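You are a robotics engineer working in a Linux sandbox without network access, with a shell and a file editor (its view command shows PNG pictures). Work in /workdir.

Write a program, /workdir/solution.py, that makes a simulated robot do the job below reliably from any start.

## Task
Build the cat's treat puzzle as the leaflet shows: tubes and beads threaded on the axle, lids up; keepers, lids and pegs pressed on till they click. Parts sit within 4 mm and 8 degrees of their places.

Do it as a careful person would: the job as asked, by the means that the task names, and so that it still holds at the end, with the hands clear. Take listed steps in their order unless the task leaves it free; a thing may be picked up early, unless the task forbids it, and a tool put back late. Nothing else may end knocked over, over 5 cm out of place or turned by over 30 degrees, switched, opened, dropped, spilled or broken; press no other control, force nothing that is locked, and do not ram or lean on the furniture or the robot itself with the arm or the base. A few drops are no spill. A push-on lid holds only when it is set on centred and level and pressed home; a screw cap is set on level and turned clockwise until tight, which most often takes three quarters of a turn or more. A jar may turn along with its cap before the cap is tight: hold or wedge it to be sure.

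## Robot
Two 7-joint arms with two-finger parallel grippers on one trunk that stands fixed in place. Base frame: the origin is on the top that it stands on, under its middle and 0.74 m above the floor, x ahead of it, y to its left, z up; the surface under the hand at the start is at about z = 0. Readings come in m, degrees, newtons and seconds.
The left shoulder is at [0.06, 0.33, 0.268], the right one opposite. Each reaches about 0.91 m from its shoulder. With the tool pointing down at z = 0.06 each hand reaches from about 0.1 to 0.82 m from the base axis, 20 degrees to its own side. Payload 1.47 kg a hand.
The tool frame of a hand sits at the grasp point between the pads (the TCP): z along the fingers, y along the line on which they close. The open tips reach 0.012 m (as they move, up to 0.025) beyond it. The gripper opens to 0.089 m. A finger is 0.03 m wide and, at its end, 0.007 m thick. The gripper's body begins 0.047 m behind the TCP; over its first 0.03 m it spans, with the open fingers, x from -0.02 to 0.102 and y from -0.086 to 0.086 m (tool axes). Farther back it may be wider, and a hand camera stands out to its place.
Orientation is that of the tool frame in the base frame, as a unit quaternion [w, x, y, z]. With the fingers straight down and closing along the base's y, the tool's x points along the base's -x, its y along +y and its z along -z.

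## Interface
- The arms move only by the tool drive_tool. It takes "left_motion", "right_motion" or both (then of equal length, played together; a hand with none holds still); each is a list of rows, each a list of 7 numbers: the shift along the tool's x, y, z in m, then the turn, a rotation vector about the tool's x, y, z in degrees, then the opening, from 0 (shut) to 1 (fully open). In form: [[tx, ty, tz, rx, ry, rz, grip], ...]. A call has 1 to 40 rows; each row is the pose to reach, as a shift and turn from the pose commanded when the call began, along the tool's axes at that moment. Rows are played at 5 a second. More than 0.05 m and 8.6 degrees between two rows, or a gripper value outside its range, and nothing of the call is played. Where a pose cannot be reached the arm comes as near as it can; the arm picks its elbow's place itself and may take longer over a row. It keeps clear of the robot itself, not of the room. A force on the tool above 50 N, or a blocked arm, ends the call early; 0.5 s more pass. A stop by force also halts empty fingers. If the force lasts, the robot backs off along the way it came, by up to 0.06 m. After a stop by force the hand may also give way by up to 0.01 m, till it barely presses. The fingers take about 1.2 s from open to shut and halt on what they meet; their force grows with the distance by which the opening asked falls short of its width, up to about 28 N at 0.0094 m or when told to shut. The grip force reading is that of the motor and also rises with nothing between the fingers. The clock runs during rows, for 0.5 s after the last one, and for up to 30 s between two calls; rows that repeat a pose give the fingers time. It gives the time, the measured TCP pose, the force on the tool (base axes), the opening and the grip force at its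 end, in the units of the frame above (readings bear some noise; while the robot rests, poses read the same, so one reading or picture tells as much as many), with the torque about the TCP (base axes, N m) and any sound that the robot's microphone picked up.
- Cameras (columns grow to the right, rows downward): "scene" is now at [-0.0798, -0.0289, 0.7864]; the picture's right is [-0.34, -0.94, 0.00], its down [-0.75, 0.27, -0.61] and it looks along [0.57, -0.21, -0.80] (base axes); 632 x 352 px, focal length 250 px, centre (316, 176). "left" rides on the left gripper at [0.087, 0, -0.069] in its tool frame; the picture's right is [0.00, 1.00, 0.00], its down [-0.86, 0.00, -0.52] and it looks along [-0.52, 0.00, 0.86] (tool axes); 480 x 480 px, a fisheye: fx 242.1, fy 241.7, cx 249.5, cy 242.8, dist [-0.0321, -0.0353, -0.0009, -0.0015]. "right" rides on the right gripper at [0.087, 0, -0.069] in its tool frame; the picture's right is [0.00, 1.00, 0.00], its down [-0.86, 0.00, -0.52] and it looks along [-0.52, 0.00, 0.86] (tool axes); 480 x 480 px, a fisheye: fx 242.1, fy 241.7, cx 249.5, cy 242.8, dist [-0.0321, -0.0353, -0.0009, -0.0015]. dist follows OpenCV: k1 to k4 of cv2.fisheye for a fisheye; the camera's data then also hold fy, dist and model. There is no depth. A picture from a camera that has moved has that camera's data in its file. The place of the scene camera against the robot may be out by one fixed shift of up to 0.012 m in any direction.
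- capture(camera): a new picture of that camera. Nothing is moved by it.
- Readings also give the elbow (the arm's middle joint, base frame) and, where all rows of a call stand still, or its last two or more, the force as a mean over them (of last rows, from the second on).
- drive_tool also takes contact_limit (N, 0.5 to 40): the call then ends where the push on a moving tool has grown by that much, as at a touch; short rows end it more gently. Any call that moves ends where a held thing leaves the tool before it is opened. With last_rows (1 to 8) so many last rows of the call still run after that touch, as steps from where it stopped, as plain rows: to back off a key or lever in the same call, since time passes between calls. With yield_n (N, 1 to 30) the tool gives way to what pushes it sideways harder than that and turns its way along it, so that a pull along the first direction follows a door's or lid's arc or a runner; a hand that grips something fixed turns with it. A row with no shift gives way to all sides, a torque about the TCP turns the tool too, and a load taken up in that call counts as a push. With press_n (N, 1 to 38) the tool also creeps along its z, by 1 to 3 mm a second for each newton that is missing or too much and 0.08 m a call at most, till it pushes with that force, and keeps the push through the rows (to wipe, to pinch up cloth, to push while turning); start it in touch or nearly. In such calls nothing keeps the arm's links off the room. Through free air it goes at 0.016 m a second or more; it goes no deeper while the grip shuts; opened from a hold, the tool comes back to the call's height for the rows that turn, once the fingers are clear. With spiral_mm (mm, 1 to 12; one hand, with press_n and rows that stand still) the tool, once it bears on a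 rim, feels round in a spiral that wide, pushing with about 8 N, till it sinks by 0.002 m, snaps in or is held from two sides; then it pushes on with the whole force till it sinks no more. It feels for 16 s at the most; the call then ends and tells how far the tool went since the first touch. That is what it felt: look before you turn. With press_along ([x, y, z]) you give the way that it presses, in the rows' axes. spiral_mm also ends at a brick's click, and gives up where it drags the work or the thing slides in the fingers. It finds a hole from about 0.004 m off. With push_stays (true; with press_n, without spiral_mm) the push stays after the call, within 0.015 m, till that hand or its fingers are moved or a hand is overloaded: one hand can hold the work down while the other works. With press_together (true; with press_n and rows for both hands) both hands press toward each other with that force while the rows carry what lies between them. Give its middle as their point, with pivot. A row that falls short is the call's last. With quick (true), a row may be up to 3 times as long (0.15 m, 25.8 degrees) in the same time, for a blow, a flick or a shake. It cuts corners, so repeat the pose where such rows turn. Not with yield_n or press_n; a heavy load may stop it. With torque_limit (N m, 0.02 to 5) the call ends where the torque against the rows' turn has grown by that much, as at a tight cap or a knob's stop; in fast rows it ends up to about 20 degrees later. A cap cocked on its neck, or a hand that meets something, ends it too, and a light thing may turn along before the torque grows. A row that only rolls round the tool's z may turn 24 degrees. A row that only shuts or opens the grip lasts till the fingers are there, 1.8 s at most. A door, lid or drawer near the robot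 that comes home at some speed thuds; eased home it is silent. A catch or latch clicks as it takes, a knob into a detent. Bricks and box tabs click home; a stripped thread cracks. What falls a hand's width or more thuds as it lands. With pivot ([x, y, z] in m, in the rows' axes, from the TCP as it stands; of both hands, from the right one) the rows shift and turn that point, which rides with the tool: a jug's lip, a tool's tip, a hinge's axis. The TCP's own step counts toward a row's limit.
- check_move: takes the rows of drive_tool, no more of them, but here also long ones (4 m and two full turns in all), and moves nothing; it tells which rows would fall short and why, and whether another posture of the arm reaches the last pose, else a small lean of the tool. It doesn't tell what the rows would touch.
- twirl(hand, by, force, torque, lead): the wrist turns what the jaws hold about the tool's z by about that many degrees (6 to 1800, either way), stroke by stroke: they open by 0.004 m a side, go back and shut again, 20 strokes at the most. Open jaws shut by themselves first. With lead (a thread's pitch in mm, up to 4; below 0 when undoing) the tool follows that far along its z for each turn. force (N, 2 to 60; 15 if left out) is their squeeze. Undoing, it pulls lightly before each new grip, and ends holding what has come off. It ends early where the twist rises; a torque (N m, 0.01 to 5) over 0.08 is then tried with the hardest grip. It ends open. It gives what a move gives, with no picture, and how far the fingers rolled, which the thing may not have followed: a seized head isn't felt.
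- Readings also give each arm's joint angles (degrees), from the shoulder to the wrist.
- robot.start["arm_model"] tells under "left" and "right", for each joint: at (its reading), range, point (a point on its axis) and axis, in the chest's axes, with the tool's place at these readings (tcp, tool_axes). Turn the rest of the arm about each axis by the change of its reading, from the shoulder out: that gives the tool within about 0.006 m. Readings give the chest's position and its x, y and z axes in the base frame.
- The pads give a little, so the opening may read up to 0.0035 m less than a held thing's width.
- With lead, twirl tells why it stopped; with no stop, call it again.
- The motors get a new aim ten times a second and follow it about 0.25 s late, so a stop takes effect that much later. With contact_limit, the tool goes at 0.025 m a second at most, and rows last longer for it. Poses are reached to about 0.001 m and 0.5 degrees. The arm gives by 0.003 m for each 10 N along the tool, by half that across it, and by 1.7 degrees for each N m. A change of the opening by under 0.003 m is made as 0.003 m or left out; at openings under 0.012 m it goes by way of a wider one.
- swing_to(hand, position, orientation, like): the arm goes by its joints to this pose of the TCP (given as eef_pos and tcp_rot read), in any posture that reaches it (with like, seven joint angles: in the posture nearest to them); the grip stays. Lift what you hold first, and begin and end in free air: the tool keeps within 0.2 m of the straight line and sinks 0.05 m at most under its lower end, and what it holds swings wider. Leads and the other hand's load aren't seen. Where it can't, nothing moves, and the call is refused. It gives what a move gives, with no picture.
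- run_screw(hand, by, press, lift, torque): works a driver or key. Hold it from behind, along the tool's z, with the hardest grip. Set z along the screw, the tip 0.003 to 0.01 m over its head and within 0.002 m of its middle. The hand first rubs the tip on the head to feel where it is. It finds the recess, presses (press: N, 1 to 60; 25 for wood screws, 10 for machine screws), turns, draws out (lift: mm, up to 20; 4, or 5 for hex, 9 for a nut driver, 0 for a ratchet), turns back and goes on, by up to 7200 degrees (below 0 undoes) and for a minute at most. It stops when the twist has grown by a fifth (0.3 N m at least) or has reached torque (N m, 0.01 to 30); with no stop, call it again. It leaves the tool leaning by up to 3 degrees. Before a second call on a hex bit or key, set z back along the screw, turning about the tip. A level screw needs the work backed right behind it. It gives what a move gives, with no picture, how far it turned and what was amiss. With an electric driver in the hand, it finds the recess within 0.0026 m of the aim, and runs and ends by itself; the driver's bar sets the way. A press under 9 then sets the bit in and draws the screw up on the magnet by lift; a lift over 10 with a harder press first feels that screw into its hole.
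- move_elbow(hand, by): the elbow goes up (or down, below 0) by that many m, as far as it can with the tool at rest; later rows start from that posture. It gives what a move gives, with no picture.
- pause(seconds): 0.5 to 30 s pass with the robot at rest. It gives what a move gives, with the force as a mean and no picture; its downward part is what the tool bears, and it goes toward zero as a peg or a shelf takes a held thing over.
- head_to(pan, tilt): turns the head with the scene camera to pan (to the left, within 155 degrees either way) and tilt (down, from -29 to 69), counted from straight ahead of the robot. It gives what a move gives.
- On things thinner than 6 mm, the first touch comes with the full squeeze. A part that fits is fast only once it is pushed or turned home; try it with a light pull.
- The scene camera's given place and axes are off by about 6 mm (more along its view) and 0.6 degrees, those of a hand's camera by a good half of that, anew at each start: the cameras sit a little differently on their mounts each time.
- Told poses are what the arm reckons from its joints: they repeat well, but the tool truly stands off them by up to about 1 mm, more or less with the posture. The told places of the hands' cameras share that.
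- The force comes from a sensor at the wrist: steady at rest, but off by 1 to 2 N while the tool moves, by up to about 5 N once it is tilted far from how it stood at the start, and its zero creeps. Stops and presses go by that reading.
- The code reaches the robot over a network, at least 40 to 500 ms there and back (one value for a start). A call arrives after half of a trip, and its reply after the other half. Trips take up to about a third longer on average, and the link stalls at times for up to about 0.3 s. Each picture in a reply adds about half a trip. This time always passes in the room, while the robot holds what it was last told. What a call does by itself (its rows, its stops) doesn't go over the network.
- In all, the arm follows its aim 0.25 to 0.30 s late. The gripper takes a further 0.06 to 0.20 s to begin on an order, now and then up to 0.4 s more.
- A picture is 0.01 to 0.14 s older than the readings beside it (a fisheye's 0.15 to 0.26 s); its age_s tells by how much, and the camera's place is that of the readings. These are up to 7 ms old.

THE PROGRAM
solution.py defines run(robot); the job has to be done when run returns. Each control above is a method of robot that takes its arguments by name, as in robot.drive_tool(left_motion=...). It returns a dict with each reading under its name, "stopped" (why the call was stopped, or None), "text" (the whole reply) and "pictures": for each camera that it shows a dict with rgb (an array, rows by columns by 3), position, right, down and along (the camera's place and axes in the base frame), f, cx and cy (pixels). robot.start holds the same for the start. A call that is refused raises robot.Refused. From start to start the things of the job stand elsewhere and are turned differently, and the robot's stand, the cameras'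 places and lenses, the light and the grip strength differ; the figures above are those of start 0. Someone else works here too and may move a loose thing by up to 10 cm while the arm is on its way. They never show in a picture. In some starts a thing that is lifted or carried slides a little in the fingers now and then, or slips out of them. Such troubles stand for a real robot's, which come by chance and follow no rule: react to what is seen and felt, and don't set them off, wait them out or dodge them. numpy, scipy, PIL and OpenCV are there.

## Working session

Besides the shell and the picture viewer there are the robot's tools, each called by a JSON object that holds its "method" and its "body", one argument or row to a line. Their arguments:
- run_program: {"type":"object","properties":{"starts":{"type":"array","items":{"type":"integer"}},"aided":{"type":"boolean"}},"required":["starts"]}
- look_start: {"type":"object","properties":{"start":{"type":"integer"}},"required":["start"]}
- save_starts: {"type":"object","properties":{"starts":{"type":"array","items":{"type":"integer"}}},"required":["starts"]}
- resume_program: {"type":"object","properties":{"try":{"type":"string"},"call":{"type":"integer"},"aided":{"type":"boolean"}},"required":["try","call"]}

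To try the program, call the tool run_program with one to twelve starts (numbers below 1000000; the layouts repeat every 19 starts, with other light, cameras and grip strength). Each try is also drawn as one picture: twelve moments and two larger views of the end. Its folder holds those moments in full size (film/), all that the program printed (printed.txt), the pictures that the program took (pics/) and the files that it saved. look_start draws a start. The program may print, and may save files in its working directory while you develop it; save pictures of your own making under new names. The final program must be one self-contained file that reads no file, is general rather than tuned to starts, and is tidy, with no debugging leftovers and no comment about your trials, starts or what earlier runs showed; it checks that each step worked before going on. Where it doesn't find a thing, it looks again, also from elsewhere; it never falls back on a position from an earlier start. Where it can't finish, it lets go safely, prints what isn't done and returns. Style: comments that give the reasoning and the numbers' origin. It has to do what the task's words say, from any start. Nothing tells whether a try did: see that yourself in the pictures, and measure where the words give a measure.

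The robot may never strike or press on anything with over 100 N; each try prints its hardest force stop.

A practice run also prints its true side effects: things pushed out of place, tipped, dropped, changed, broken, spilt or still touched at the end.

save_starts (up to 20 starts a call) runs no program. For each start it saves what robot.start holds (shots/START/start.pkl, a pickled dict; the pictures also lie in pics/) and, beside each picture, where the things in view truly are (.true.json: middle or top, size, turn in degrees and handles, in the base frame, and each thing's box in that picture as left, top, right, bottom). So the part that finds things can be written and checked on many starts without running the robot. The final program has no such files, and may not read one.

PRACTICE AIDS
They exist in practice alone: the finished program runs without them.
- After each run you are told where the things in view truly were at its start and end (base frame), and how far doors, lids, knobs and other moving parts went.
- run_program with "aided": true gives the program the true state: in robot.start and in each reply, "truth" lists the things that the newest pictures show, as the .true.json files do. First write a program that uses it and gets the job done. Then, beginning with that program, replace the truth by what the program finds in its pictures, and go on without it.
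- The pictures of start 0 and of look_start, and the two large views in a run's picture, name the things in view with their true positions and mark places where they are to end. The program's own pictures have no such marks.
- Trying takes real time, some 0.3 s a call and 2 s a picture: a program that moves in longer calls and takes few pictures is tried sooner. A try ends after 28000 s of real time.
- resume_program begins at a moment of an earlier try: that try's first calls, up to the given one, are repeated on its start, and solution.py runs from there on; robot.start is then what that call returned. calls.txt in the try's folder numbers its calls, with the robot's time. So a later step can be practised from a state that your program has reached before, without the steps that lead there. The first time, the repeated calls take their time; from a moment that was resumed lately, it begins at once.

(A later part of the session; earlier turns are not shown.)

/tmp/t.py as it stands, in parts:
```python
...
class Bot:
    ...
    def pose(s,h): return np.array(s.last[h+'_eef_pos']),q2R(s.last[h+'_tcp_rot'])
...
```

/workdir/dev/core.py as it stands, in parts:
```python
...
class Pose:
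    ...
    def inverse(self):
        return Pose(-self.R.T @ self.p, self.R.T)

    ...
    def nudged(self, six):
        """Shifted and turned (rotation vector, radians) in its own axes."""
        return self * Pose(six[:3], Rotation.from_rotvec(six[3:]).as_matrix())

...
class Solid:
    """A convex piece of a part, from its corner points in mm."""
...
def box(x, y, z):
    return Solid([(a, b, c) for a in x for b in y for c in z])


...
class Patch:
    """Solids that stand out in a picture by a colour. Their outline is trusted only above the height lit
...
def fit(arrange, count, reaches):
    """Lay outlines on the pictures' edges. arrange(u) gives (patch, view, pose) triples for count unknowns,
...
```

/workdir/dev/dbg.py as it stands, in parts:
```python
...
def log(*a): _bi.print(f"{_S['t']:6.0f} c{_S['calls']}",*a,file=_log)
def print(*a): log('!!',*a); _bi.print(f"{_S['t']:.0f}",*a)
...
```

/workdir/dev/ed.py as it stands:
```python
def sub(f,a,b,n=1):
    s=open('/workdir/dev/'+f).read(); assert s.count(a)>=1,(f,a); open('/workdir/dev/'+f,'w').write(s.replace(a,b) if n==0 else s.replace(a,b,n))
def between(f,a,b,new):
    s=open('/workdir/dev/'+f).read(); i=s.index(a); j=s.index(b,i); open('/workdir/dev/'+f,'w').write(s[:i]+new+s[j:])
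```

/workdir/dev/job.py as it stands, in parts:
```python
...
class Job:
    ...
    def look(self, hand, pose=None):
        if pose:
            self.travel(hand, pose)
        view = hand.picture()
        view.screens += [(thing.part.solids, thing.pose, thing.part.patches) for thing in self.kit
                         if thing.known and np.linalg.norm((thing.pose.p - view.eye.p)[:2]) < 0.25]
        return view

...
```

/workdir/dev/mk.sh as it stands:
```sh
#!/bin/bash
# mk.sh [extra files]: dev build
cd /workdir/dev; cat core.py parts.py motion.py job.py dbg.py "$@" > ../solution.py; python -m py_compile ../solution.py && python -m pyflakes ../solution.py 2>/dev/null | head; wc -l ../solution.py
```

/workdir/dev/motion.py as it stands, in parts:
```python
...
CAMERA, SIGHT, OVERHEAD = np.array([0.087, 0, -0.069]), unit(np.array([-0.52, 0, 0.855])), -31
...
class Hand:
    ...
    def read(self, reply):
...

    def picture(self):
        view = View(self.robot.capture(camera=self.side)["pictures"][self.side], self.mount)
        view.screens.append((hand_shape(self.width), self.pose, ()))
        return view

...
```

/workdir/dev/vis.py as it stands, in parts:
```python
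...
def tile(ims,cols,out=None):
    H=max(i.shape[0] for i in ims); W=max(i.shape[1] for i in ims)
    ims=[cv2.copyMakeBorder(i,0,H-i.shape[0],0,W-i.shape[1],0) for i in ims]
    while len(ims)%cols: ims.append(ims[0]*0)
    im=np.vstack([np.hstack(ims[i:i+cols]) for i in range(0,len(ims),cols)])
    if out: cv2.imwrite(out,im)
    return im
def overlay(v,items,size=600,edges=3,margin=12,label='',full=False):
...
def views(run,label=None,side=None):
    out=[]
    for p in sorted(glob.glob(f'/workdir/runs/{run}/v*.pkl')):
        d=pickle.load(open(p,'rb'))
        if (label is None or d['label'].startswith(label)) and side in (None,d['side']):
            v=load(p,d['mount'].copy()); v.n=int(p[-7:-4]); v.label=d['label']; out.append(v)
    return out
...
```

View /workdir/v/a.png

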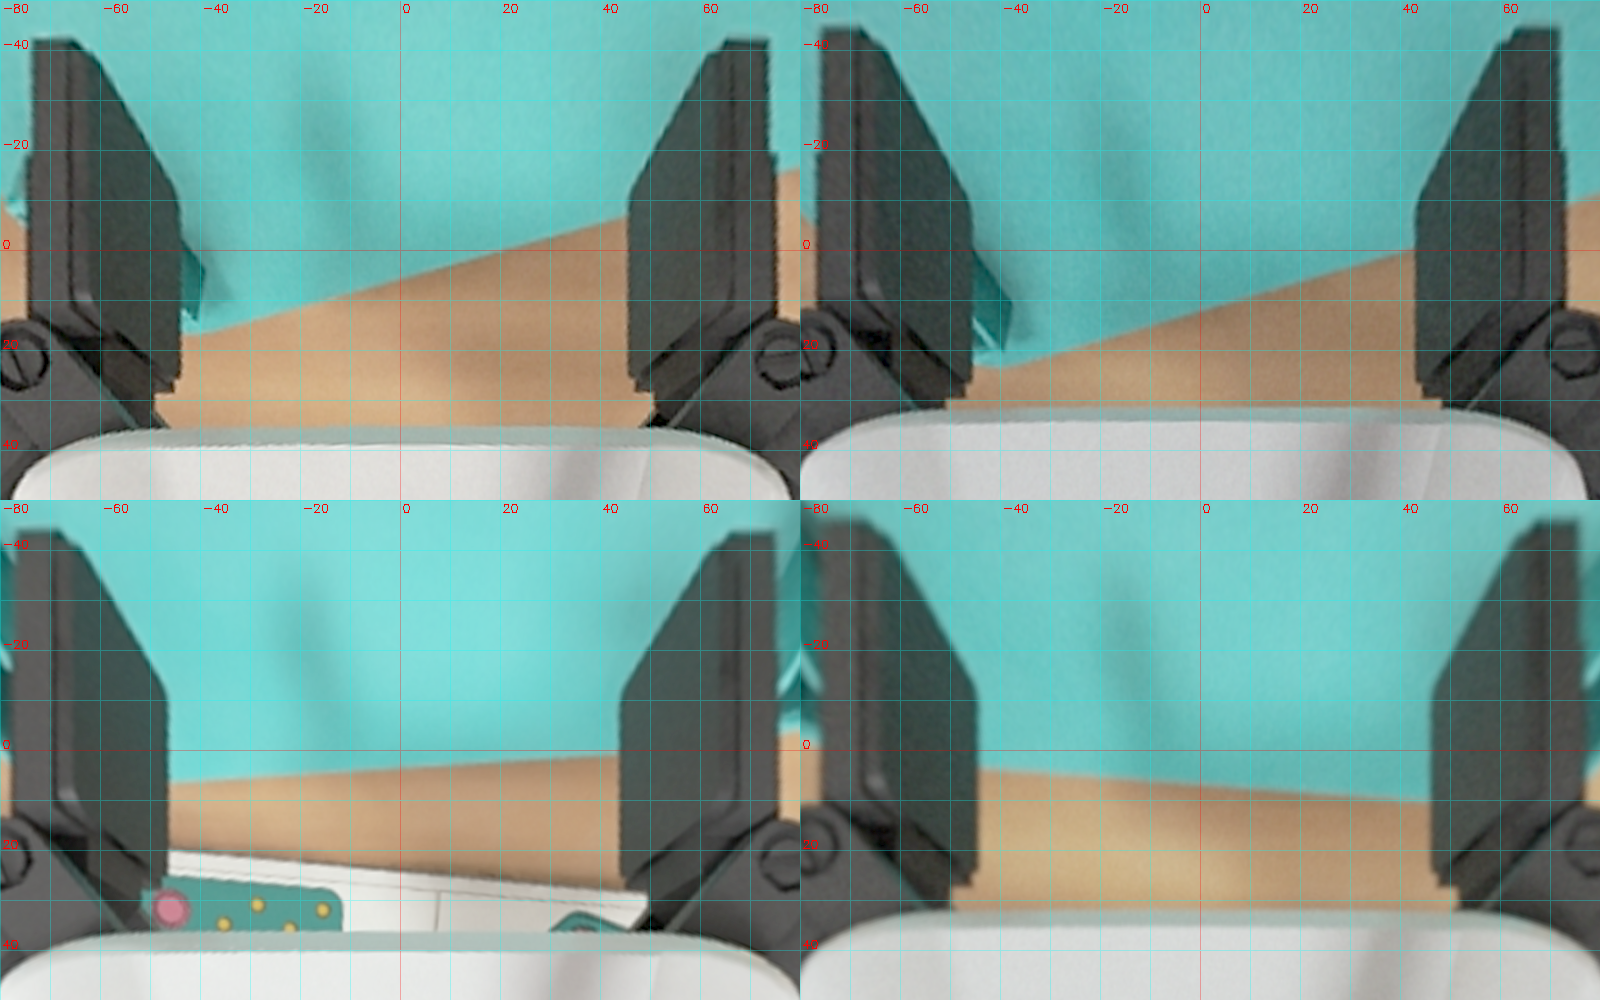

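```bash
cd /workdir/dev; cat > t22.py <<'E'
exec(open('vis.py').read())
import os
def pads(xf=-14,xn=14,tip=12,th=7,inner=44.35):
    return Patch([box((xf,xn),(s*inner,s*(inner+th)),(tip-38,tip)) for s in(-1,1)],darkness,lit=tip-28)
out=[];ims=[]
for r in sorted(os.listdir('../runs')):
    if not r.startswith(('010','011')): continue
    for side in('right','left'):
        V=views(r,None,side); C=[v for v in V if v.label=='calibrate']
        if len(C)<5 or V[-1].n==C[-1].n: continue
        m=V[-1].mount.copy(); P=pads()
        for v in C: v.mount=m; v.screens=[]
        def arr(u): return [(P,v,v.hand.nudged(np.r_[u*0.002,0,0,0])) for v in C[-5:]]
        u,match=fit(arr,3,(7,3,2)); out.append(u*2); print(r,side,u*2,match)
        ims.append(overlay(C[-1],[(P,arr(u)[0][2])],size=800)[200:600])
print(np.mean(out,0),np.std(out,0))
tile(ims[:8],2,'/workdir/v/a.png')
E
python t22.py
```

```text
010_start1 right [ 2.0154  0.2051 -2.0503] 0.5122249388753056
010_start4 right [ 1.3946  0.1017 -3.2394] 0.44282238442822386
010_start4 left [-0.0207  0.5848 -1.1623] 0.25059101654846333
010_start7 right [ 1.3393  0.4122 -2.1123] 0.5912408759124088
011_start14 right [ 0.4886 -1.1637 -2.775 ] 0.48108747044917255
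011_start14 left [ 0.5787 -0.085  -2.3872] 0.3723404255319149
011_start15 right [ 1.8468 -0.6168 -1.8669] 0.46061269146608314
011_start15 left [ 0.9584 -0.6744 -2.4476] 0.3156182212581345
011_start18 right [ 1.4288  0.6808 -1.7967] 0.5455580865603644
011_start18 left [ 2.2314  1.4211 -1.7441] 0.34074074074074073
011_start5 right [ 0.5634  0.6352 -2.2508] 0.5198598130841121
011_start5 left [ 2.2145  1.452  -2.1544] 0.3192488262910798
[ 1.2533  0.2461 -2.1656] [0.7128 0.7653 0.5071]
```

View /workdir/v/a.png

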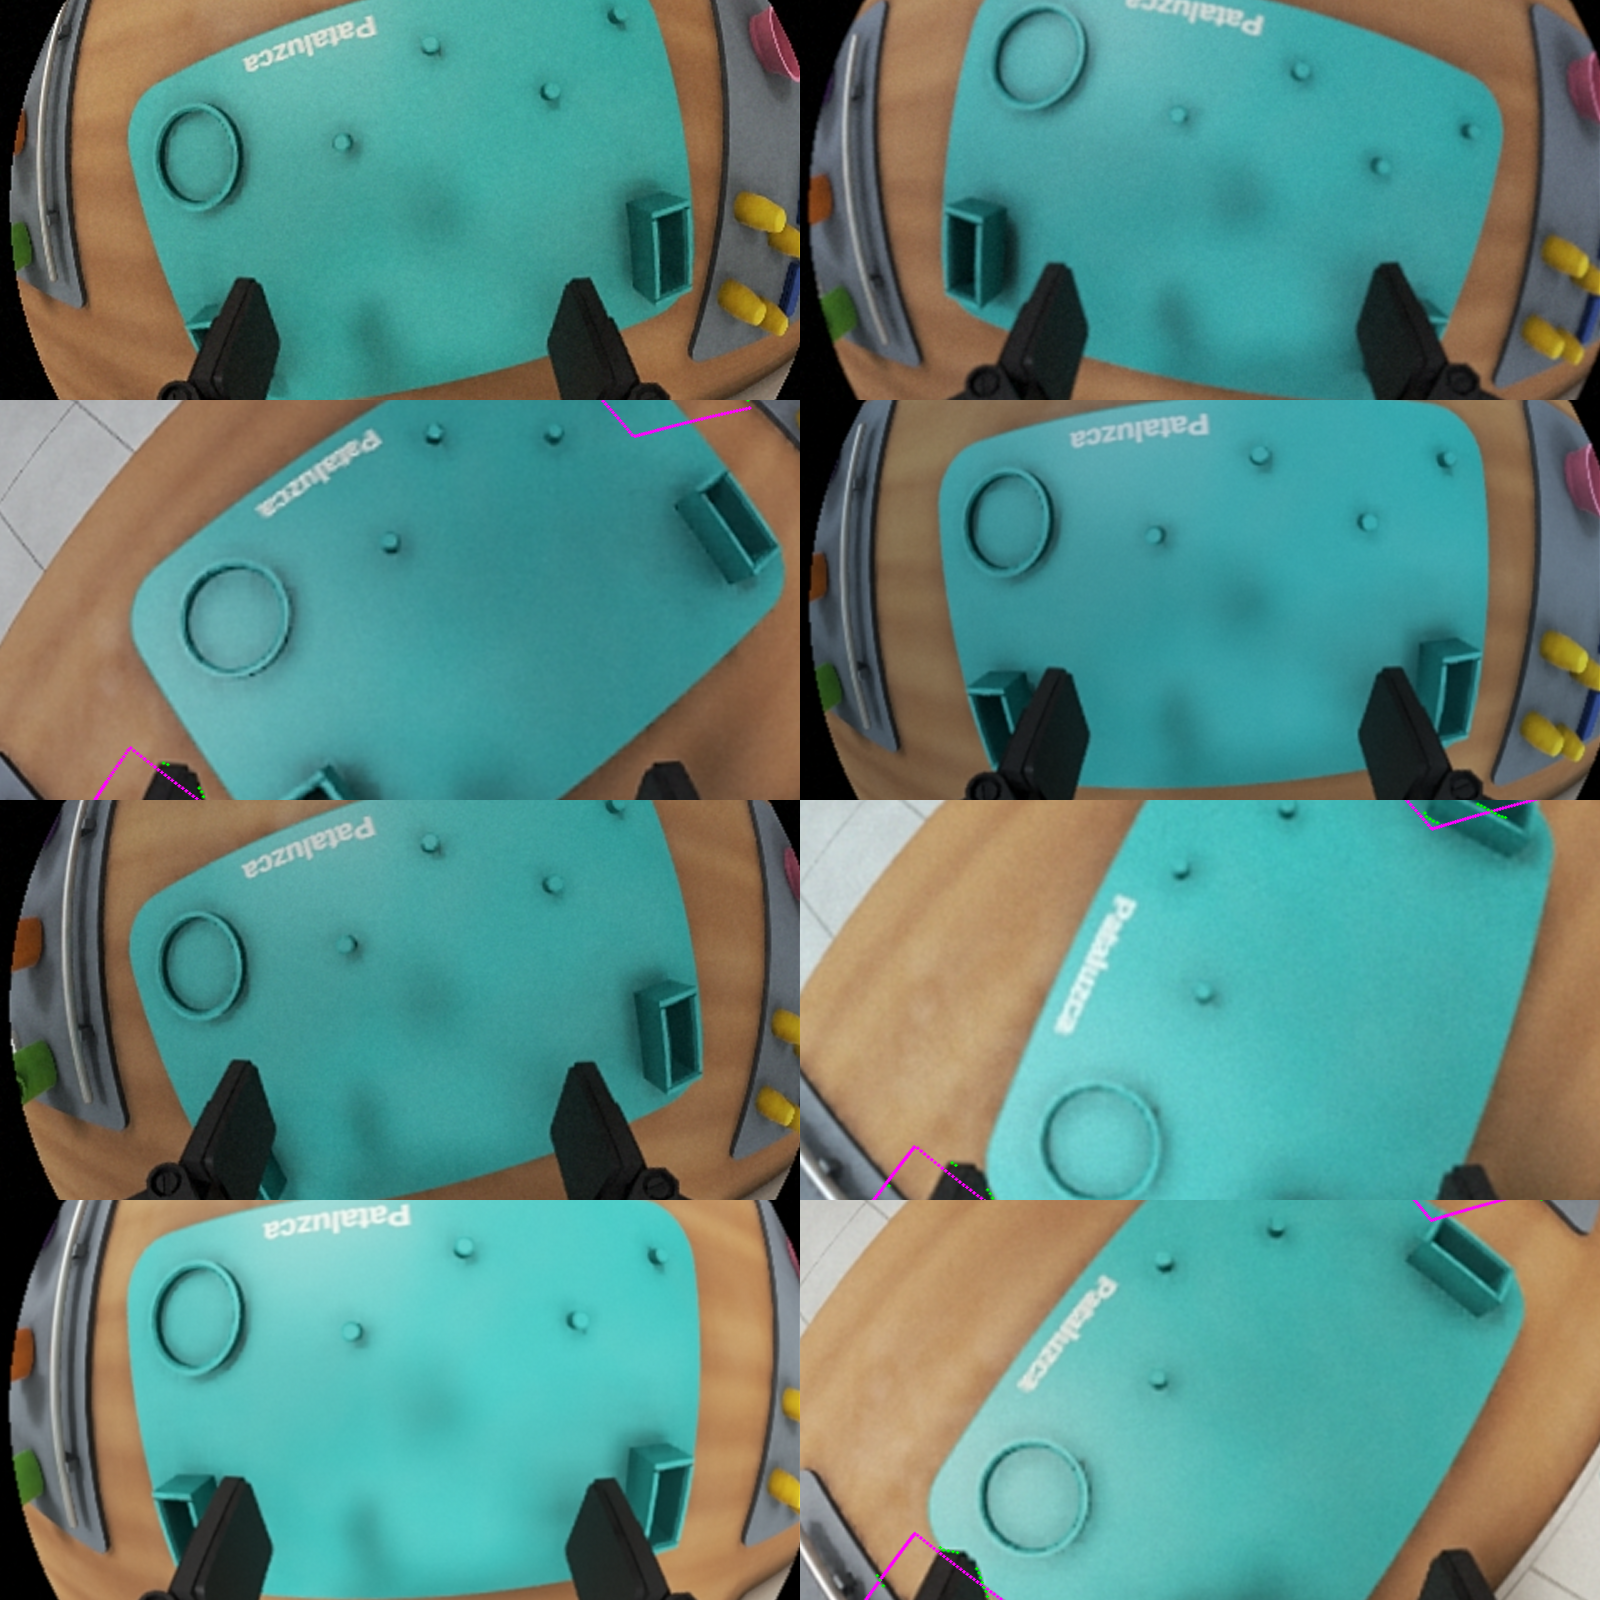

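```bash
cd /workdir/dev; cat > t22.py <<'E'
exec(open('vis.py').read())
import os
from scipy.optimize import least_squares
def pads(xf=-14,xn=14,tip=11,th=6,ch=2.0,inner=44.35):
    S=[Solid([(x,s*y,z) for y in(inner,inner+th) for x,z in((xf,tip-38),(xn,tip-38),(xf,tip-ch),(xn,tip-ch),(xf+ch,tip),(xn-ch,tip))]) for s in(-1,1)]
    return Patch(S,darkness,lit=tip-26)
D=[]
for r in sorted(os.listdir('../runs')):
    if not r.startswith(('010','011')): continue
    for side in('right','left'):
        V=views(r,None,side); C=[v for v in V if v.label=='calibrate']
        if len(C)<5 or V[-1].n==C[-1].n: continue
        m=V[-1].mount.copy()
        for v in C: v.mount=m; v.screens=[]
        D.append((r,side,C[-5:]))
def test(g,show=False):
    P=pads(*g); out=[];ims=[];M=[]
    for r,side,C in D:
        def arr(u): return [(P,v,v.hand.nudged(np.r_[u*0.002,0,0,0])) for v in C]
        u,match=fit(arr,3,(5,2,2)); out.append(u*2); M.append(match)
        if show: print(r,side,u*2,match); ims.append(overlay(C[-1],[(P,arr(u)[-1][2])],size=1200)[400:800])
    print(g,np.mean(out,0),np.std(out,0),np.mean(M))
    if show: tile(ims[:4],1,'/workdir/v/a.png')
test((-13,14,10.5,6,2),True)
E
python t22.py
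```

```text
010_start1 right [-0.1699  0.2879 -0.1166] 0.4532967032967033
010_start4 right [ 2.1928  0.3305 -1.3562] 0.41935483870967744
010_start4 left [1.142  0.5438 0.4405] 0.23136246786632392
010_start7 right [ 1.115   0.4741 -0.2467] 0.33736559139784944
011_start14 right [ 1.2828 -0.9025 -0.7067] 0.3149100257069409
011_start14 left [ 1.1677 -0.173  -0.694 ] 0.2755905511811024
011_start15 right [-0.4402 -0.9131 -0.0669] 0.451338199513382
011_start15 left [ 0.7492 -0.3575 -0.5426] 0.3057553956834532
011_start18 right [ 2.2588  0.6053 -0.3794] 0.385286783042394
011_start18 left [2.2564 0.9966 0.8487] 0.27472527472527475
011_start5 right [ 1.9296  0.7126 -0.7686] 0.4035532994923858
011_start5 left [0.6449 0.6562 0.8795] 0.3028720626631854
(-13, 14, 10.5, 6, 2) [ 1.1774  0.1884 -0.2258] [0.8586 0.6049 0.6458] 0.346284266106556
```

View /workdir/v/a.png

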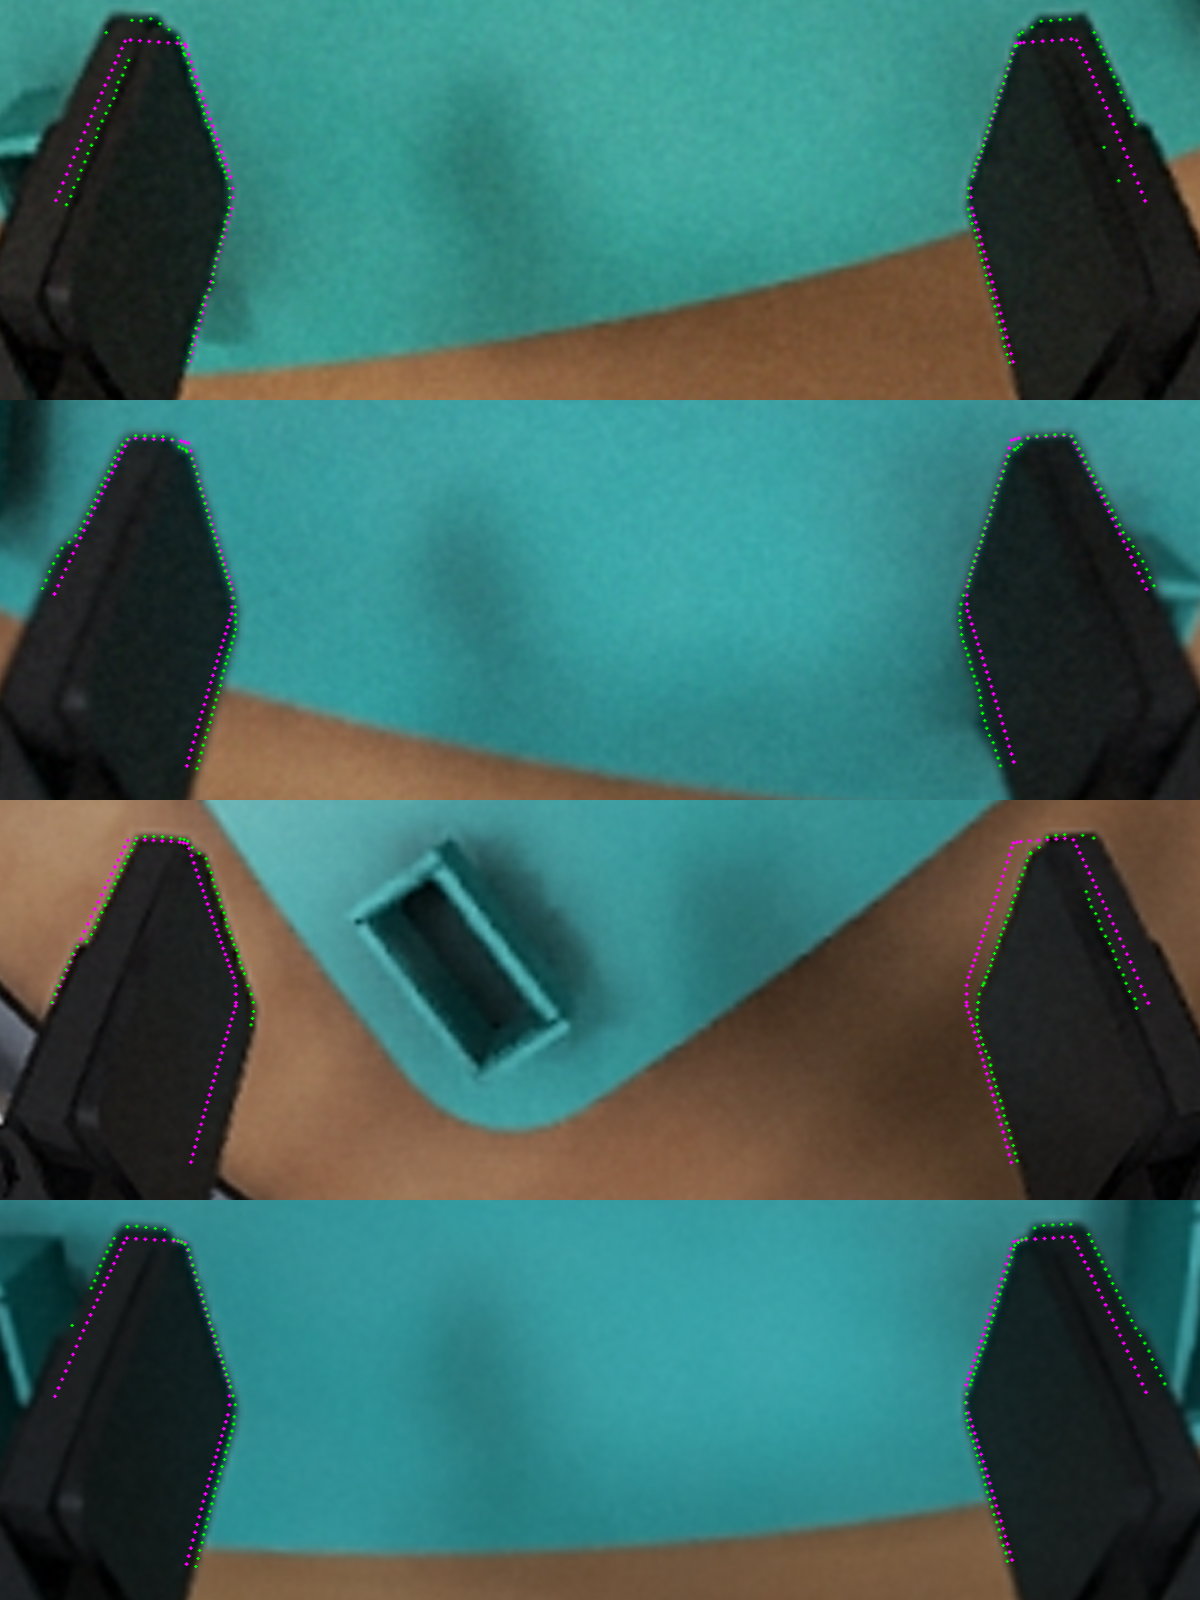

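```bash
cd /workdir/dev; cat > t23.py <<'E'
exec(open('vis.py').read())
for r,side in (('010_start4','left'),('011_start5','right')):
    V=views(r,None,side)
    R0=None
    for v in V[:22]:
        q=v.hand.inverse()*v.told
        R0=q.R if R0 is None else R0
        print(v.n,v.label[:20],q.p*1000,Rotation.from_matrix(q.R@R0.T).as_rotvec(degrees=True),v.d['pic'].get('age_s'))
print(v.d['pic'].keys(), v.d['pic']['position'],v.d['pic']['right'])
E
python t23.py; head -30 ../runs/011_start5/calls.txt | cut -c1-200
```

```text
11 overlook<calibrate [ 86.2492   1.7873 -70.343 ] [0. 0. 0.] 0.191
12 calibrate [ 85.0426   0.714  -70.3202] [ 0.0102 -0.0143 -0.0147] 0.173
13 calibrate [ 86.1323  -1.8153 -69.5787] [ 0.0249 -0.0199 -0.0453] 0.2
14 calibrate [ 84.8087  -1.1228 -69.4803] [-0.015   0.0798  0.0393] 0.199
15 calibrate [ 87.7223   1.4759 -69.0118] [-0.06    0.0388 -0.0388] 0.182
16 calibrate [ 85.9928   1.6065 -69.6878] [ 0.0224  0.0075 -0.0077] 0.174
17 overlook<survey [ 85.8751   1.2699 -70.0821] [-0.0558 -0.1228  0.0098] 0.173
18 overlook<survey [ 85.7428   0.8346 -70.3708] [-0.0401 -0.0367  0.0232] 0.196
1 overlook<calibrate [ 86.8047   0.8455 -69.0455] [0. 0. 0.] 0.231
2 calibrate [ 86.4565   1.1459 -69.3958] [0.072  0.1015 0.1077] 0.227
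3 calibrate [ 85.9211   0.4271 -69.6033] [-0.0331 -0.0481  0.0382] 0.224
4 calibrate [ 86.1295   0.9343 -69.643 ] [-0.0471  0.0375  0.1006] 0.203
5 calibrate [ 87.1232   0.0401 -69.2171] [ 0.1031 -0.0631  0.0281] 0.227
6 calibrate [ 87.2402   0.7667 -69.0386] [ 0.0488 -0.0301  0.0808] 0.229
7 overlook<survey [ 87.2346   0.6315 -69.2089] [0.0337 0.0365 0.0643] 0.227
8 overlook<survey [ 87.081    0.5934 -68.8793] [-0.0201  0.0156  0.135 ] 0.223
18 hook [ 87.0114   0.8613 -69.2671] [-0.0607 -0.015   0.0391] 0.232
19 hook [ 86.9849   1.2608 -69.4859] [0.0361 0.0118 0.1078] 0.216
20 pocket_side<fit_upri [ 86.6383   0.731  -69.3881] [-0.0434 -0.0024  0.0779] 0.231
21 approach<fit_upright [ 86.8629   0.9513 -69.474 ] [ 0.0016  0.0446 -0.0062] 0.21
22 carry_over<fit_uprig [ 86.5974   0.9031 -69.0919] [0.006  0.0036 0.0193] 0.221
23 confirm<fit_upright [ 86.6291   0.8665 -68.7965] [-0.1068 -0.0408  0.039 ] 0.215
24 pocket_side<fit_upri [ 86.8501   1.0254 -69.063 ] [-0.097   0.0059  0.0196] 0.216
25 approach<fit_upright [ 86.8452   0.7825 -69.4265] [ 0.0027 -0.0038 -0.0276] 0.233
26 carry_over<fit_uprig [ 86.5055   1.0157 -69.4715] [0.0081 0.1142 0.0899] 0.221
27 pocket_side<fit_upri [ 86.9632   0.6065 -69.2288] [-0.1201  0.0637  0.1388] 0.216
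28 approach<fit_upright [ 86.7077   0.8585 -69.4013] [-0.0563  0.0744 -0.0215] 0.222
29 carry_over<fit_uprig [ 86.875    0.9504 -69.1688] [-0.0875  0.0624  0.0901] 0.211
30 pocket_side<fit_upri [ 86.6496   0.9289 -69.0339] [-0.1057  0.0283  0.0689] 0.232
31 approach<fit_upright [ 86.7842   0.9921 -69.5538] [-0.0079  0.0436  0.0835] 0.209
dict_keys(['position', 'right', 'down', 'along', 'f', 'cx', 'cy', 'fy', 'dist', 'model', 'age_s', 'rgb']) [ 0.5372 -0.6429  0.2606] [ 0.0252 -0.9997  0.0019]
1 3.4 s swing_to
2 6.5 s swing_to
3 9.5 s drive_tool
4 9.6 s capture
5 12.9 s drive_tool
6 13.0 s capture
7 17.1 s drive_tool
8 17.3 s capture
9 20.5 s drive_tool
10 20.6 s capture
11 25.7 s drive_tool
12 25.8 s capture
13 30.1 s drive_tool
14 30.2 s capture
15 34.6 s drive_tool
16 34.6 s capture
17 36.9 s drive_tool
18 37.0 s capture
19 42.9 s drive_tool
20 47.3 s drive_tool
21 47.4 s capture
22 51.4 s drive_tool
23 51.5 s capture
24 55.4 s drive_tool
25 55.5 s capture
26 58.9 s drive_tool
27 59.0 s capture
28 64.1 s drive_tool
29 65.4 s move_elbow
30 65.5 s capture
```

```bash
cd /workdir/dev; cat > /tmp/e.py <<'E'
exec(open('/workdir/dev/ed.py').read())
sub('motion.py','''    def picture(self):
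''','''    def calm(self):
        """The arm creeps on after a move, and a picture is up to 0.26 s older than the place it is given."""
        for _ in range(4):
            before = self.pose
            self.read(self.robot.pause(seconds=0.5))
            if np.linalg.norm(self.pose * CAMERA - before * CAMERA) < 0.0003:
                break

    def picture(self):
''')
sub('job.py','''        view = hand.picture()
''','''        hand.calm()
        view = hand.picture()
''')
E
python /tmp/e.py
cat > x.py <<'E'
STOP_AT=5
def _calm(h):
    out=[]
    for _ in range(4):
        b=h.pose; h.read(h.robot.pause(seconds=0.5)); out.append(np.linalg.norm(h.pose*CAMERA-b*CAMERA)*1000)
    log('   calm',np.round(out,2).tolist(),(h.pose.p-h.aim.p)*1000)
Hand.calm=_calm
E
./mk.sh x.py
```

```text
1406 ../solution.py
```

{"method": "run_program", "body": {
  "starts": [4,5,14,15,6,8],
  "aided": true
}}

```text
start 4: the program ran to its end; ended at 164 s after 114 calls; force stops 0; side effects: none; picture: runs/012_start4/film.png
truly, at the start (base frame, m): cat puzzle base middle [0.554, -0.227, 0.021], turned 76.0 degrees; upright middle [0.445, -0.634, 0.072], turned 88.0 degrees; upright middle [0.525, -0.636, 0.072], turned -92.0 degrees; axle middle [0.568, 0.029, 0.023], turned 3.0 degrees; orange treat tube middle [0.564, 0.109, 0.052], turned 93.0 degrees; green treat tube middle [0.464, 0.103, 0.052], turned 93.0 degrees; purple treat tube middle [0.664, 0.114, 0.052], turned 93.0 degrees; spacer bead middle [0.634, -0.649, 0.018], turned 88.0 degrees; spacer bead middle [0.636, -0.589, 0.018], turned 88.0 degrees; paw cup middle [0.638, -0.499, 0.025], turned 88.0 degrees; axle keeper middle [0.447, -0.564, 0.016], turned 88.0 degrees; axle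 keeper middle [0.527, -0.566, 0.016], turned 88.0 degrees; tube lid middle [0.659, 0.204, 0.015], turned 93.0 degrees; tube lid middle [0.559, 0.199, 0.015], turned 93.0 degrees; tube lid middle [0.459, 0.193, 0.015], turned 93.0 degrees; maze peg middle [0.438, -0.509, 0.03], turned 88.0 degrees
truly, at the end (base frame, m): cat puzzle base middle [0.554, -0.227, 0.021], turned 76.0 degrees; upright middle [0.445, -0.634, 0.072], turned 88.0 degrees; upright middle [0.525, -0.636, 0.072], turned -92.0 degrees; axle middle [0.568, 0.029, 0.023], turned 3.0 degrees; orange treat tube middle [0.564, 0.109, 0.052], turned 93.0 degrees; green treat tube middle [0.464, 0.103, 0.052], turned 93.0 degrees; purple treat tube middle [0.664, 0.114, 0.052], turned 93.0 degrees; spacer bead middle [0.634, -0.649, 0.018], turned 88.0 degrees; spacer bead middle [0.636, -0.589, 0.018], turned 88.0 degrees; paw cup middle [0.638, -0.499, 0.025], turned 88.0 degrees; axle keeper middle [0.447, -0.564, 0.016], turned 88.0 degrees; axle keeper middle [0.527, -0.566, 0.016], turned 88.0 degrees; tube lid middle [0.659, 0.204, 0.015], turned 93.0 degrees; tube lid middle [0.559, 0.199, 0.015], turned 93.0 degrees; tube lid middle [0.459, 0.193, 0.015], turned 93.0 degrees; maze peg middle [0.438, -0.509, 0.03], turned 88.0 degrees
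152 Not done: stop
164 end 114 calls 18 pics

start 5: the program ran to its end; ended at 157 s after 102 calls; force stops 0; side effects: none; picture: runs/012_start5/film.png
truly, at the start (base frame, m): cat puzzle base middle [0.565, -0.232, 0.021], turned 107.0 degrees; upright middle [0.452, -0.643, 0.072], turned 92.0 degrees; upright middle [0.532, -0.64, 0.072], turned -88.0 degrees; axle middle [0.557, 0.047, 0.023], turned -2.0 degrees; orange treat tube middle [0.559, 0.127, 0.052], turned 88.0 degrees; green treat tube middle [0.459, 0.13, 0.052], turned 88.0 degrees; purple treat tube middle [0.659, 0.124, 0.052], turned 88.0 degrees; spacer bead middle [0.642, -0.647, 0.018], turned 92.0 degrees; spacer bead middle [0.64, -0.587, 0.018], turned 92.0 degrees; paw cup middle [0.638, -0.497, 0.025], turned 92.0 degrees; axle keeper middle [0.45, -0.573, 0.016], turned 92.0 degrees; axle keeper middle [0.53, -0.571, 0.016], turned 92.0 degrees; tube lid middle [0.662, 0.214, 0.015], turned 88.0 degrees; tube lid middle [0.562, 0.217, 0.015], turned 88.0 degrees; tube lid middle [0.462, 0.22, 0.015], turned 88.0 degrees; maze peg middle [0.438, -0.518, 0.03], turned 92.0 degrees
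truly, at the end (base frame, m): cat puzzle base middle [0.565, -0.232, 0.021], turned 107.0 degrees; upright middle [0.452, -0.643, 0.072], turned 92.0 degrees; upright middle [0.532, -0.64, 0.072], turned -88.0 degrees; axle middle [0.557, 0.047, 0.023], turned -2.0 degrees; orange treat tube middle [0.559, 0.127, 0.052], turned 88.0 degrees; green treat tube middle [0.459, 0.13, 0.052], turned 88.0 degrees; purple treat tube middle [0.659, 0.124, 0.052], turned 88.0 degrees; spacer bead middle [0.642, -0.647, 0.018], turned 92.0 degrees; spacer bead middle [0.64, -0.587, 0.018], turned 92.0 degrees; paw cup middle [0.638, -0.497, 0.025], turned 92.0 degrees; axle keeper middle [0.45, -0.573, 0.016], turned 92.0 degrees; axle keeper middle [0.53, -0.571, 0.016], turned 92.0 degrees; tube lid middle [0.662, 0.214, 0.015], turned 88.0 degrees; tube lid middle [0.562, 0.217, 0.015], turned 88.0 degrees; tube lid middle [0.462, 0.22, 0.015], turned 88.0 degrees; maze peg middle [0.438, -0.518, 0.03], turned 92.0 degrees
146 Not done: stop
157 end 102 calls 16 pics

start 14: the program ran to its end; ended at 168 s after 113 calls; force stops 0; side effects: none; picture: runs/012_start14/film.png
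truly, at the start (base frame, m): cat puzzle base middle [0.531, -0.146, 0.021], turned 107.0 degrees; upright middle [0.445, -0.585, 0.072], turned 90.0 degrees; upright middle [0.525, -0.585, 0.072], turned -90.0 degrees; axle middle [0.584, 0.08, 0.023], turned 0.0 degrees; orange treat tube middle [0.584, 0.16, 0.052], turned 90.0 degrees; green treat tube middle [0.484, 0.16, 0.052], turned 90.0 degrees; purple treat tube middle [0.684, 0.16, 0.052], turned 90.0 degrees; spacer bead middle [0.635, -0.595, 0.018], turned 90.0 degrees; spacer bead middle [0.635, -0.535, 0.018], turned 90.0 degrees; paw cup middle [0.635, -0.445, 0.025], turned 90.0 degrees; axle keeper middle [0.445, -0.515, 0.016], turned 90.0 degrees; axle keeper middle [0.525, -0.515, 0.016], turned 90.0 degrees; tube lid middle [0.684, 0.25, 0.015], turned 90.0 degrees; tube lid middle [0.584, 0.25, 0.015], turned 90.0 degrees; tube lid middle [0.484, 0.25, 0.015], turned 90.0 degrees; maze peg middle [0.435, -0.46, 0.03], turned 90.0 degrees
truly, at the end (base frame, m): cat puzzle base middle [0.531, -0.146, 0.021], turned 107.0 degrees; upright middle [0.445, -0.585, 0.072], turned 90.0 degrees; upright middle [0.525, -0.585, 0.072], turned -90.0 degrees; axle middle [0.584, 0.08, 0.023], turned 0.0 degrees; orange treat tube middle [0.584, 0.16, 0.052], turned 90.0 degrees; green treat tube middle [0.484, 0.16, 0.052], turned 90.0 degrees; purple treat tube middle [0.684, 0.16, 0.052], turned 90.0 degrees; spacer bead middle [0.635, -0.595, 0.018], turned 90.0 degrees; spacer bead middle [0.635, -0.535, 0.018], turned 90.0 degrees; paw cup middle [0.635, -0.445, 0.025], turned 90.0 degrees; axle keeper middle [0.445, -0.515, 0.016], turned 90.0 degrees; axle keeper middle [0.525, -0.515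, 0.016], turned 90.0 degrees; tube lid middle [0.684, 0.25, 0.015], turned 90.0 degrees; tube lid middle [0.584, 0.25, 0.015], turned 90.0 degrees; tube lid middle [0.484, 0.25, 0.015], turned 90.0 degrees; maze peg middle [0.435, -0.46, 0.03], turned 90.0 degrees
156 Not done: stop
168 end 113 calls 18 pics

start 15: the program ran to its end; ended at 179 s after 114 calls; force stops 0; side effects: none; picture: runs/012_start15/film.png
truly, at the start (base frame, m): cat puzzle base middle [0.509, -0.192, 0.021], turned 94.0 degrees; upright middle [0.445, -0.635, 0.072], turned 90.0 degrees; upright middle [0.525, -0.635, 0.072], turned -90.0 degrees; axle middle [0.54, 0.034, 0.023], turned -8.0 degrees; orange treat tube middle [0.551, 0.113, 0.052], turned 82.0 degrees; green treat tube middle [0.452, 0.127, 0.052], turned 82.0 degrees; purple treat tube middle [0.651, 0.1, 0.052], turned 82.0 degrees; spacer bead middle [0.635, -0.645, 0.018], turned 90.0 degrees; spacer bead middle [0.635, -0.585, 0.018], turned 90.0 degrees; paw cup middle [0.635, -0.495, 0.025], turned 90.0 degrees; axle keeper middle [0.445, -0.565, 0.016], turned 90.0 degrees; axle keeper middle [0.525, -0.565, 0.016], turned 90.0 degrees; tube lid middle [0.663, 0.189, 0.015], turned 82.0 degrees; tube lid middle [0.564, 0.203, 0.015], turned 82.0 degrees; tube lid middle [0.465, 0.217, 0.015], turned 82.0 degrees; maze peg middle [0.435, -0.51, 0.03], turned 90.0 degrees
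truly, at the end (base frame, m): cat puzzle base middle [0.509, -0.192, 0.021], turned 94.0 degrees; upright middle [0.445, -0.635, 0.072], turned 90.0 degrees; upright middle [0.525, -0.635, 0.072], turned -90.0 degrees; axle middle [0.54, 0.034, 0.023], turned -8.0 degrees; orange treat tube middle [0.551, 0.113, 0.052], turned 82.0 degrees; green treat tube middle [0.452, 0.127, 0.052], turned 82.0 degrees; purple treat tube middle [0.651, 0.1, 0.052], turned 82.0 degrees; spacer bead middle [0.635, -0.645, 0.018], turned 90.0 degrees; spacer bead middle [0.635, -0.585, 0.018], turned 90.0 degrees; paw cup middle [0.635, -0.495, 0.025], turned 90.0 degrees; axle keeper middle [0.445, -0.565, 0.016], turned 90.0 degrees; axle keeper middle [0.525, -0.565, 0.016], turned 90.0 degrees; tube lid middle [0.663, 0.189, 0.015], turned 82.0 degrees; tube lid middle [0.564, 0.203, 0.015], turned 82.0 degrees; tube lid middle [0.465, 0.217, 0.015], turned 82.0 degrees; maze peg middle [0.435, -0.51, 0.03], turned 90.0 degrees
167 Not done: stop
179 end 114 calls 18 pics

start 6: the program ran to its end; ended at 177 s after 102 calls; force stops 0; side effects: none; picture: runs/012_start6/film.png
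truly, at the start (base frame, m): cat puzzle base middle [0.495, -0.232, 0.021], turned 86.0 degrees; upright middle [0.454, -0.633, 0.072], turned 93.0 degrees; upright middle [0.534, -0.629, 0.072], turned -87.0 degrees; axle middle [0.549, 0.039, 0.023], turned 3.0 degrees; orange treat tube middle [0.545, 0.119, 0.052], turned 93.0 degrees; green treat tube middle [0.445, 0.114, 0.052], turned 93.0 degrees; purple treat tube middle [0.645, 0.124, 0.052], turned 93.0 degrees; spacer bead middle [0.645, -0.634, 0.018], turned 93.0 degrees; spacer bead middle [0.642, -0.574, 0.018], turned 93.0 degrees; paw cup middle [0.637, -0.484, 0.025], turned 93.0 degrees; axle keeper middle [0.451, -0.563, 0.016], turned 93.0 degrees; axle keeper middle [0.531, -0.559, 0.016], turned 93.0 degrees; tube lid middle [0.64, 0.214, 0.015], turned 93.0 degrees; tube lid middle [0.54, 0.209, 0.015], turned 93.0 degrees; tube lid middle [0.44, 0.203, 0.015], turned 93.0 degrees; maze peg middle [0.438, -0.509, 0.03], turned 93.0 degrees
truly, at the end (base frame, m): cat puzzle base middle [0.495, -0.232, 0.021], turned 86.0 degrees; upright middle [0.454, -0.633, 0.072], turned 93.0 degrees; upright middle [0.534, -0.629, 0.072], turned -87.0 degrees; axle middle [0.549, 0.039, 0.023], turned 3.0 degrees; orange treat tube middle [0.545, 0.119, 0.052], turned 93.0 degrees; green treat tube middle [0.445, 0.114, 0.052], turned 93.0 degrees; purple treat tube middle [0.645, 0.124, 0.052], turned 93.0 degrees; spacer bead middle [0.645, -0.634, 0.018], turned 93.0 degrees; spacer bead middle [0.642, -0.574, 0.018], turned 93.0 degrees; paw cup middle [0.637, -0.484, 0.025], turned 93.0 degrees; axle keeper middle [0.451, -0.563, 0.016], turned 93.0 degrees; axle keeper middle [0.531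, -0.559, 0.016], turned 93.0 degrees; tube lid middle [0.64, 0.214, 0.015], turned 93.0 degrees; tube lid middle [0.54, 0.209, 0.015], turned 93.0 degrees; tube lid middle [0.44, 0.203, 0.015], turned 93.0 degrees; maze peg middle [0.438, -0.509, 0.03], turned 93.0 degrees
165 Not done: stop
177 end 102 calls 16 pics

start 8: the program ran to its end; ended at 236 s after 151 calls; force stops 0; side effects: none; picture: runs/012_start8/film.png
truly, at the start (base frame, m): cat puzzle base middle [0.517, -0.2, 0.021], turned 94.0 degrees; upright middle [0.445, -0.635, 0.072], turned 90.0 degrees; upright middle [0.525, -0.635, 0.072], turned -90.0 degrees; axle middle [0.547, 0.021, 0.023], turned -1.0 degrees; orange treat tube middle [0.548, 0.101, 0.052], turned 89.0 degrees; green treat tube middle [0.448, 0.102, 0.052], turned 89.0 degrees; purple treat tube middle [0.648, 0.1, 0.052], turned 89.0 degrees; spacer bead middle [0.635, -0.645, 0.018], turned 90.0 degrees; spacer bead middle [0.635, -0.585, 0.018], turned 90.0 degrees; paw cup middle [0.635, -0.495, 0.025], turned 90.0 degrees; axle keeper middle [0.445, -0.565, 0.016], turned 90.0 degrees; axle keeper middle [0.525, -0.565, 0.016], turned 90.0 degrees; tube lid middle [0.649, 0.19, 0.015], turned 89.0 degrees; tube lid middle [0.549, 0.191, 0.015], turned 89.0 degrees; tube lid middle [0.449, 0.192, 0.015], turned 89.0 degrees; maze peg middle [0.435, -0.51, 0.03], turned 90.0 degrees
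truly, at the end (base frame, m): cat puzzle base middle [0.524, -0.258, 0.021], turned 94.0 degrees; upright middle [0.445, -0.635, 0.072], turned 90.0 degrees; upright middle [0.525, -0.635, 0.072], turned -90.0 degrees; axle middle [0.547, 0.021, 0.023], turned -1.0 degrees; orange treat tube middle [0.548, 0.101, 0.052], turned 89.0 degrees; green treat tube middle [0.448, 0.102, 0.052], turned 89.0 degrees; purple treat tube middle [0.648, 0.1, 0.052], turned 89.0 degrees; spacer bead middle [0.635, -0.645, 0.018], turned 90.0 degrees; spacer bead middle [0.635, -0.585, 0.018], turned 90.0 degrees; paw cup middle [0.635, -0.495, 0.025], turned 90.0 degrees; axle keeper middle [0.445, -0.565, 0.016], turned 90.0 degrees; axle keeper middle [0.525, -0.565, 0.016], turned 90.0 degrees; tube lid middle [0.649, 0.19, 0.015], turned 89.0 degrees; tube lid middle [0.549, 0.191, 0.015], turned 89.0 degrees; tube lid middle [0.449, 0.192, 0.015], turned 89.0 degrees; maze peg middle [0.435, -0.51, 0.03], turned 90.0 degrees
60 calibrate: the views of the base don't agree
224 Not done: stop
236 end 151 calls 24 pics
```

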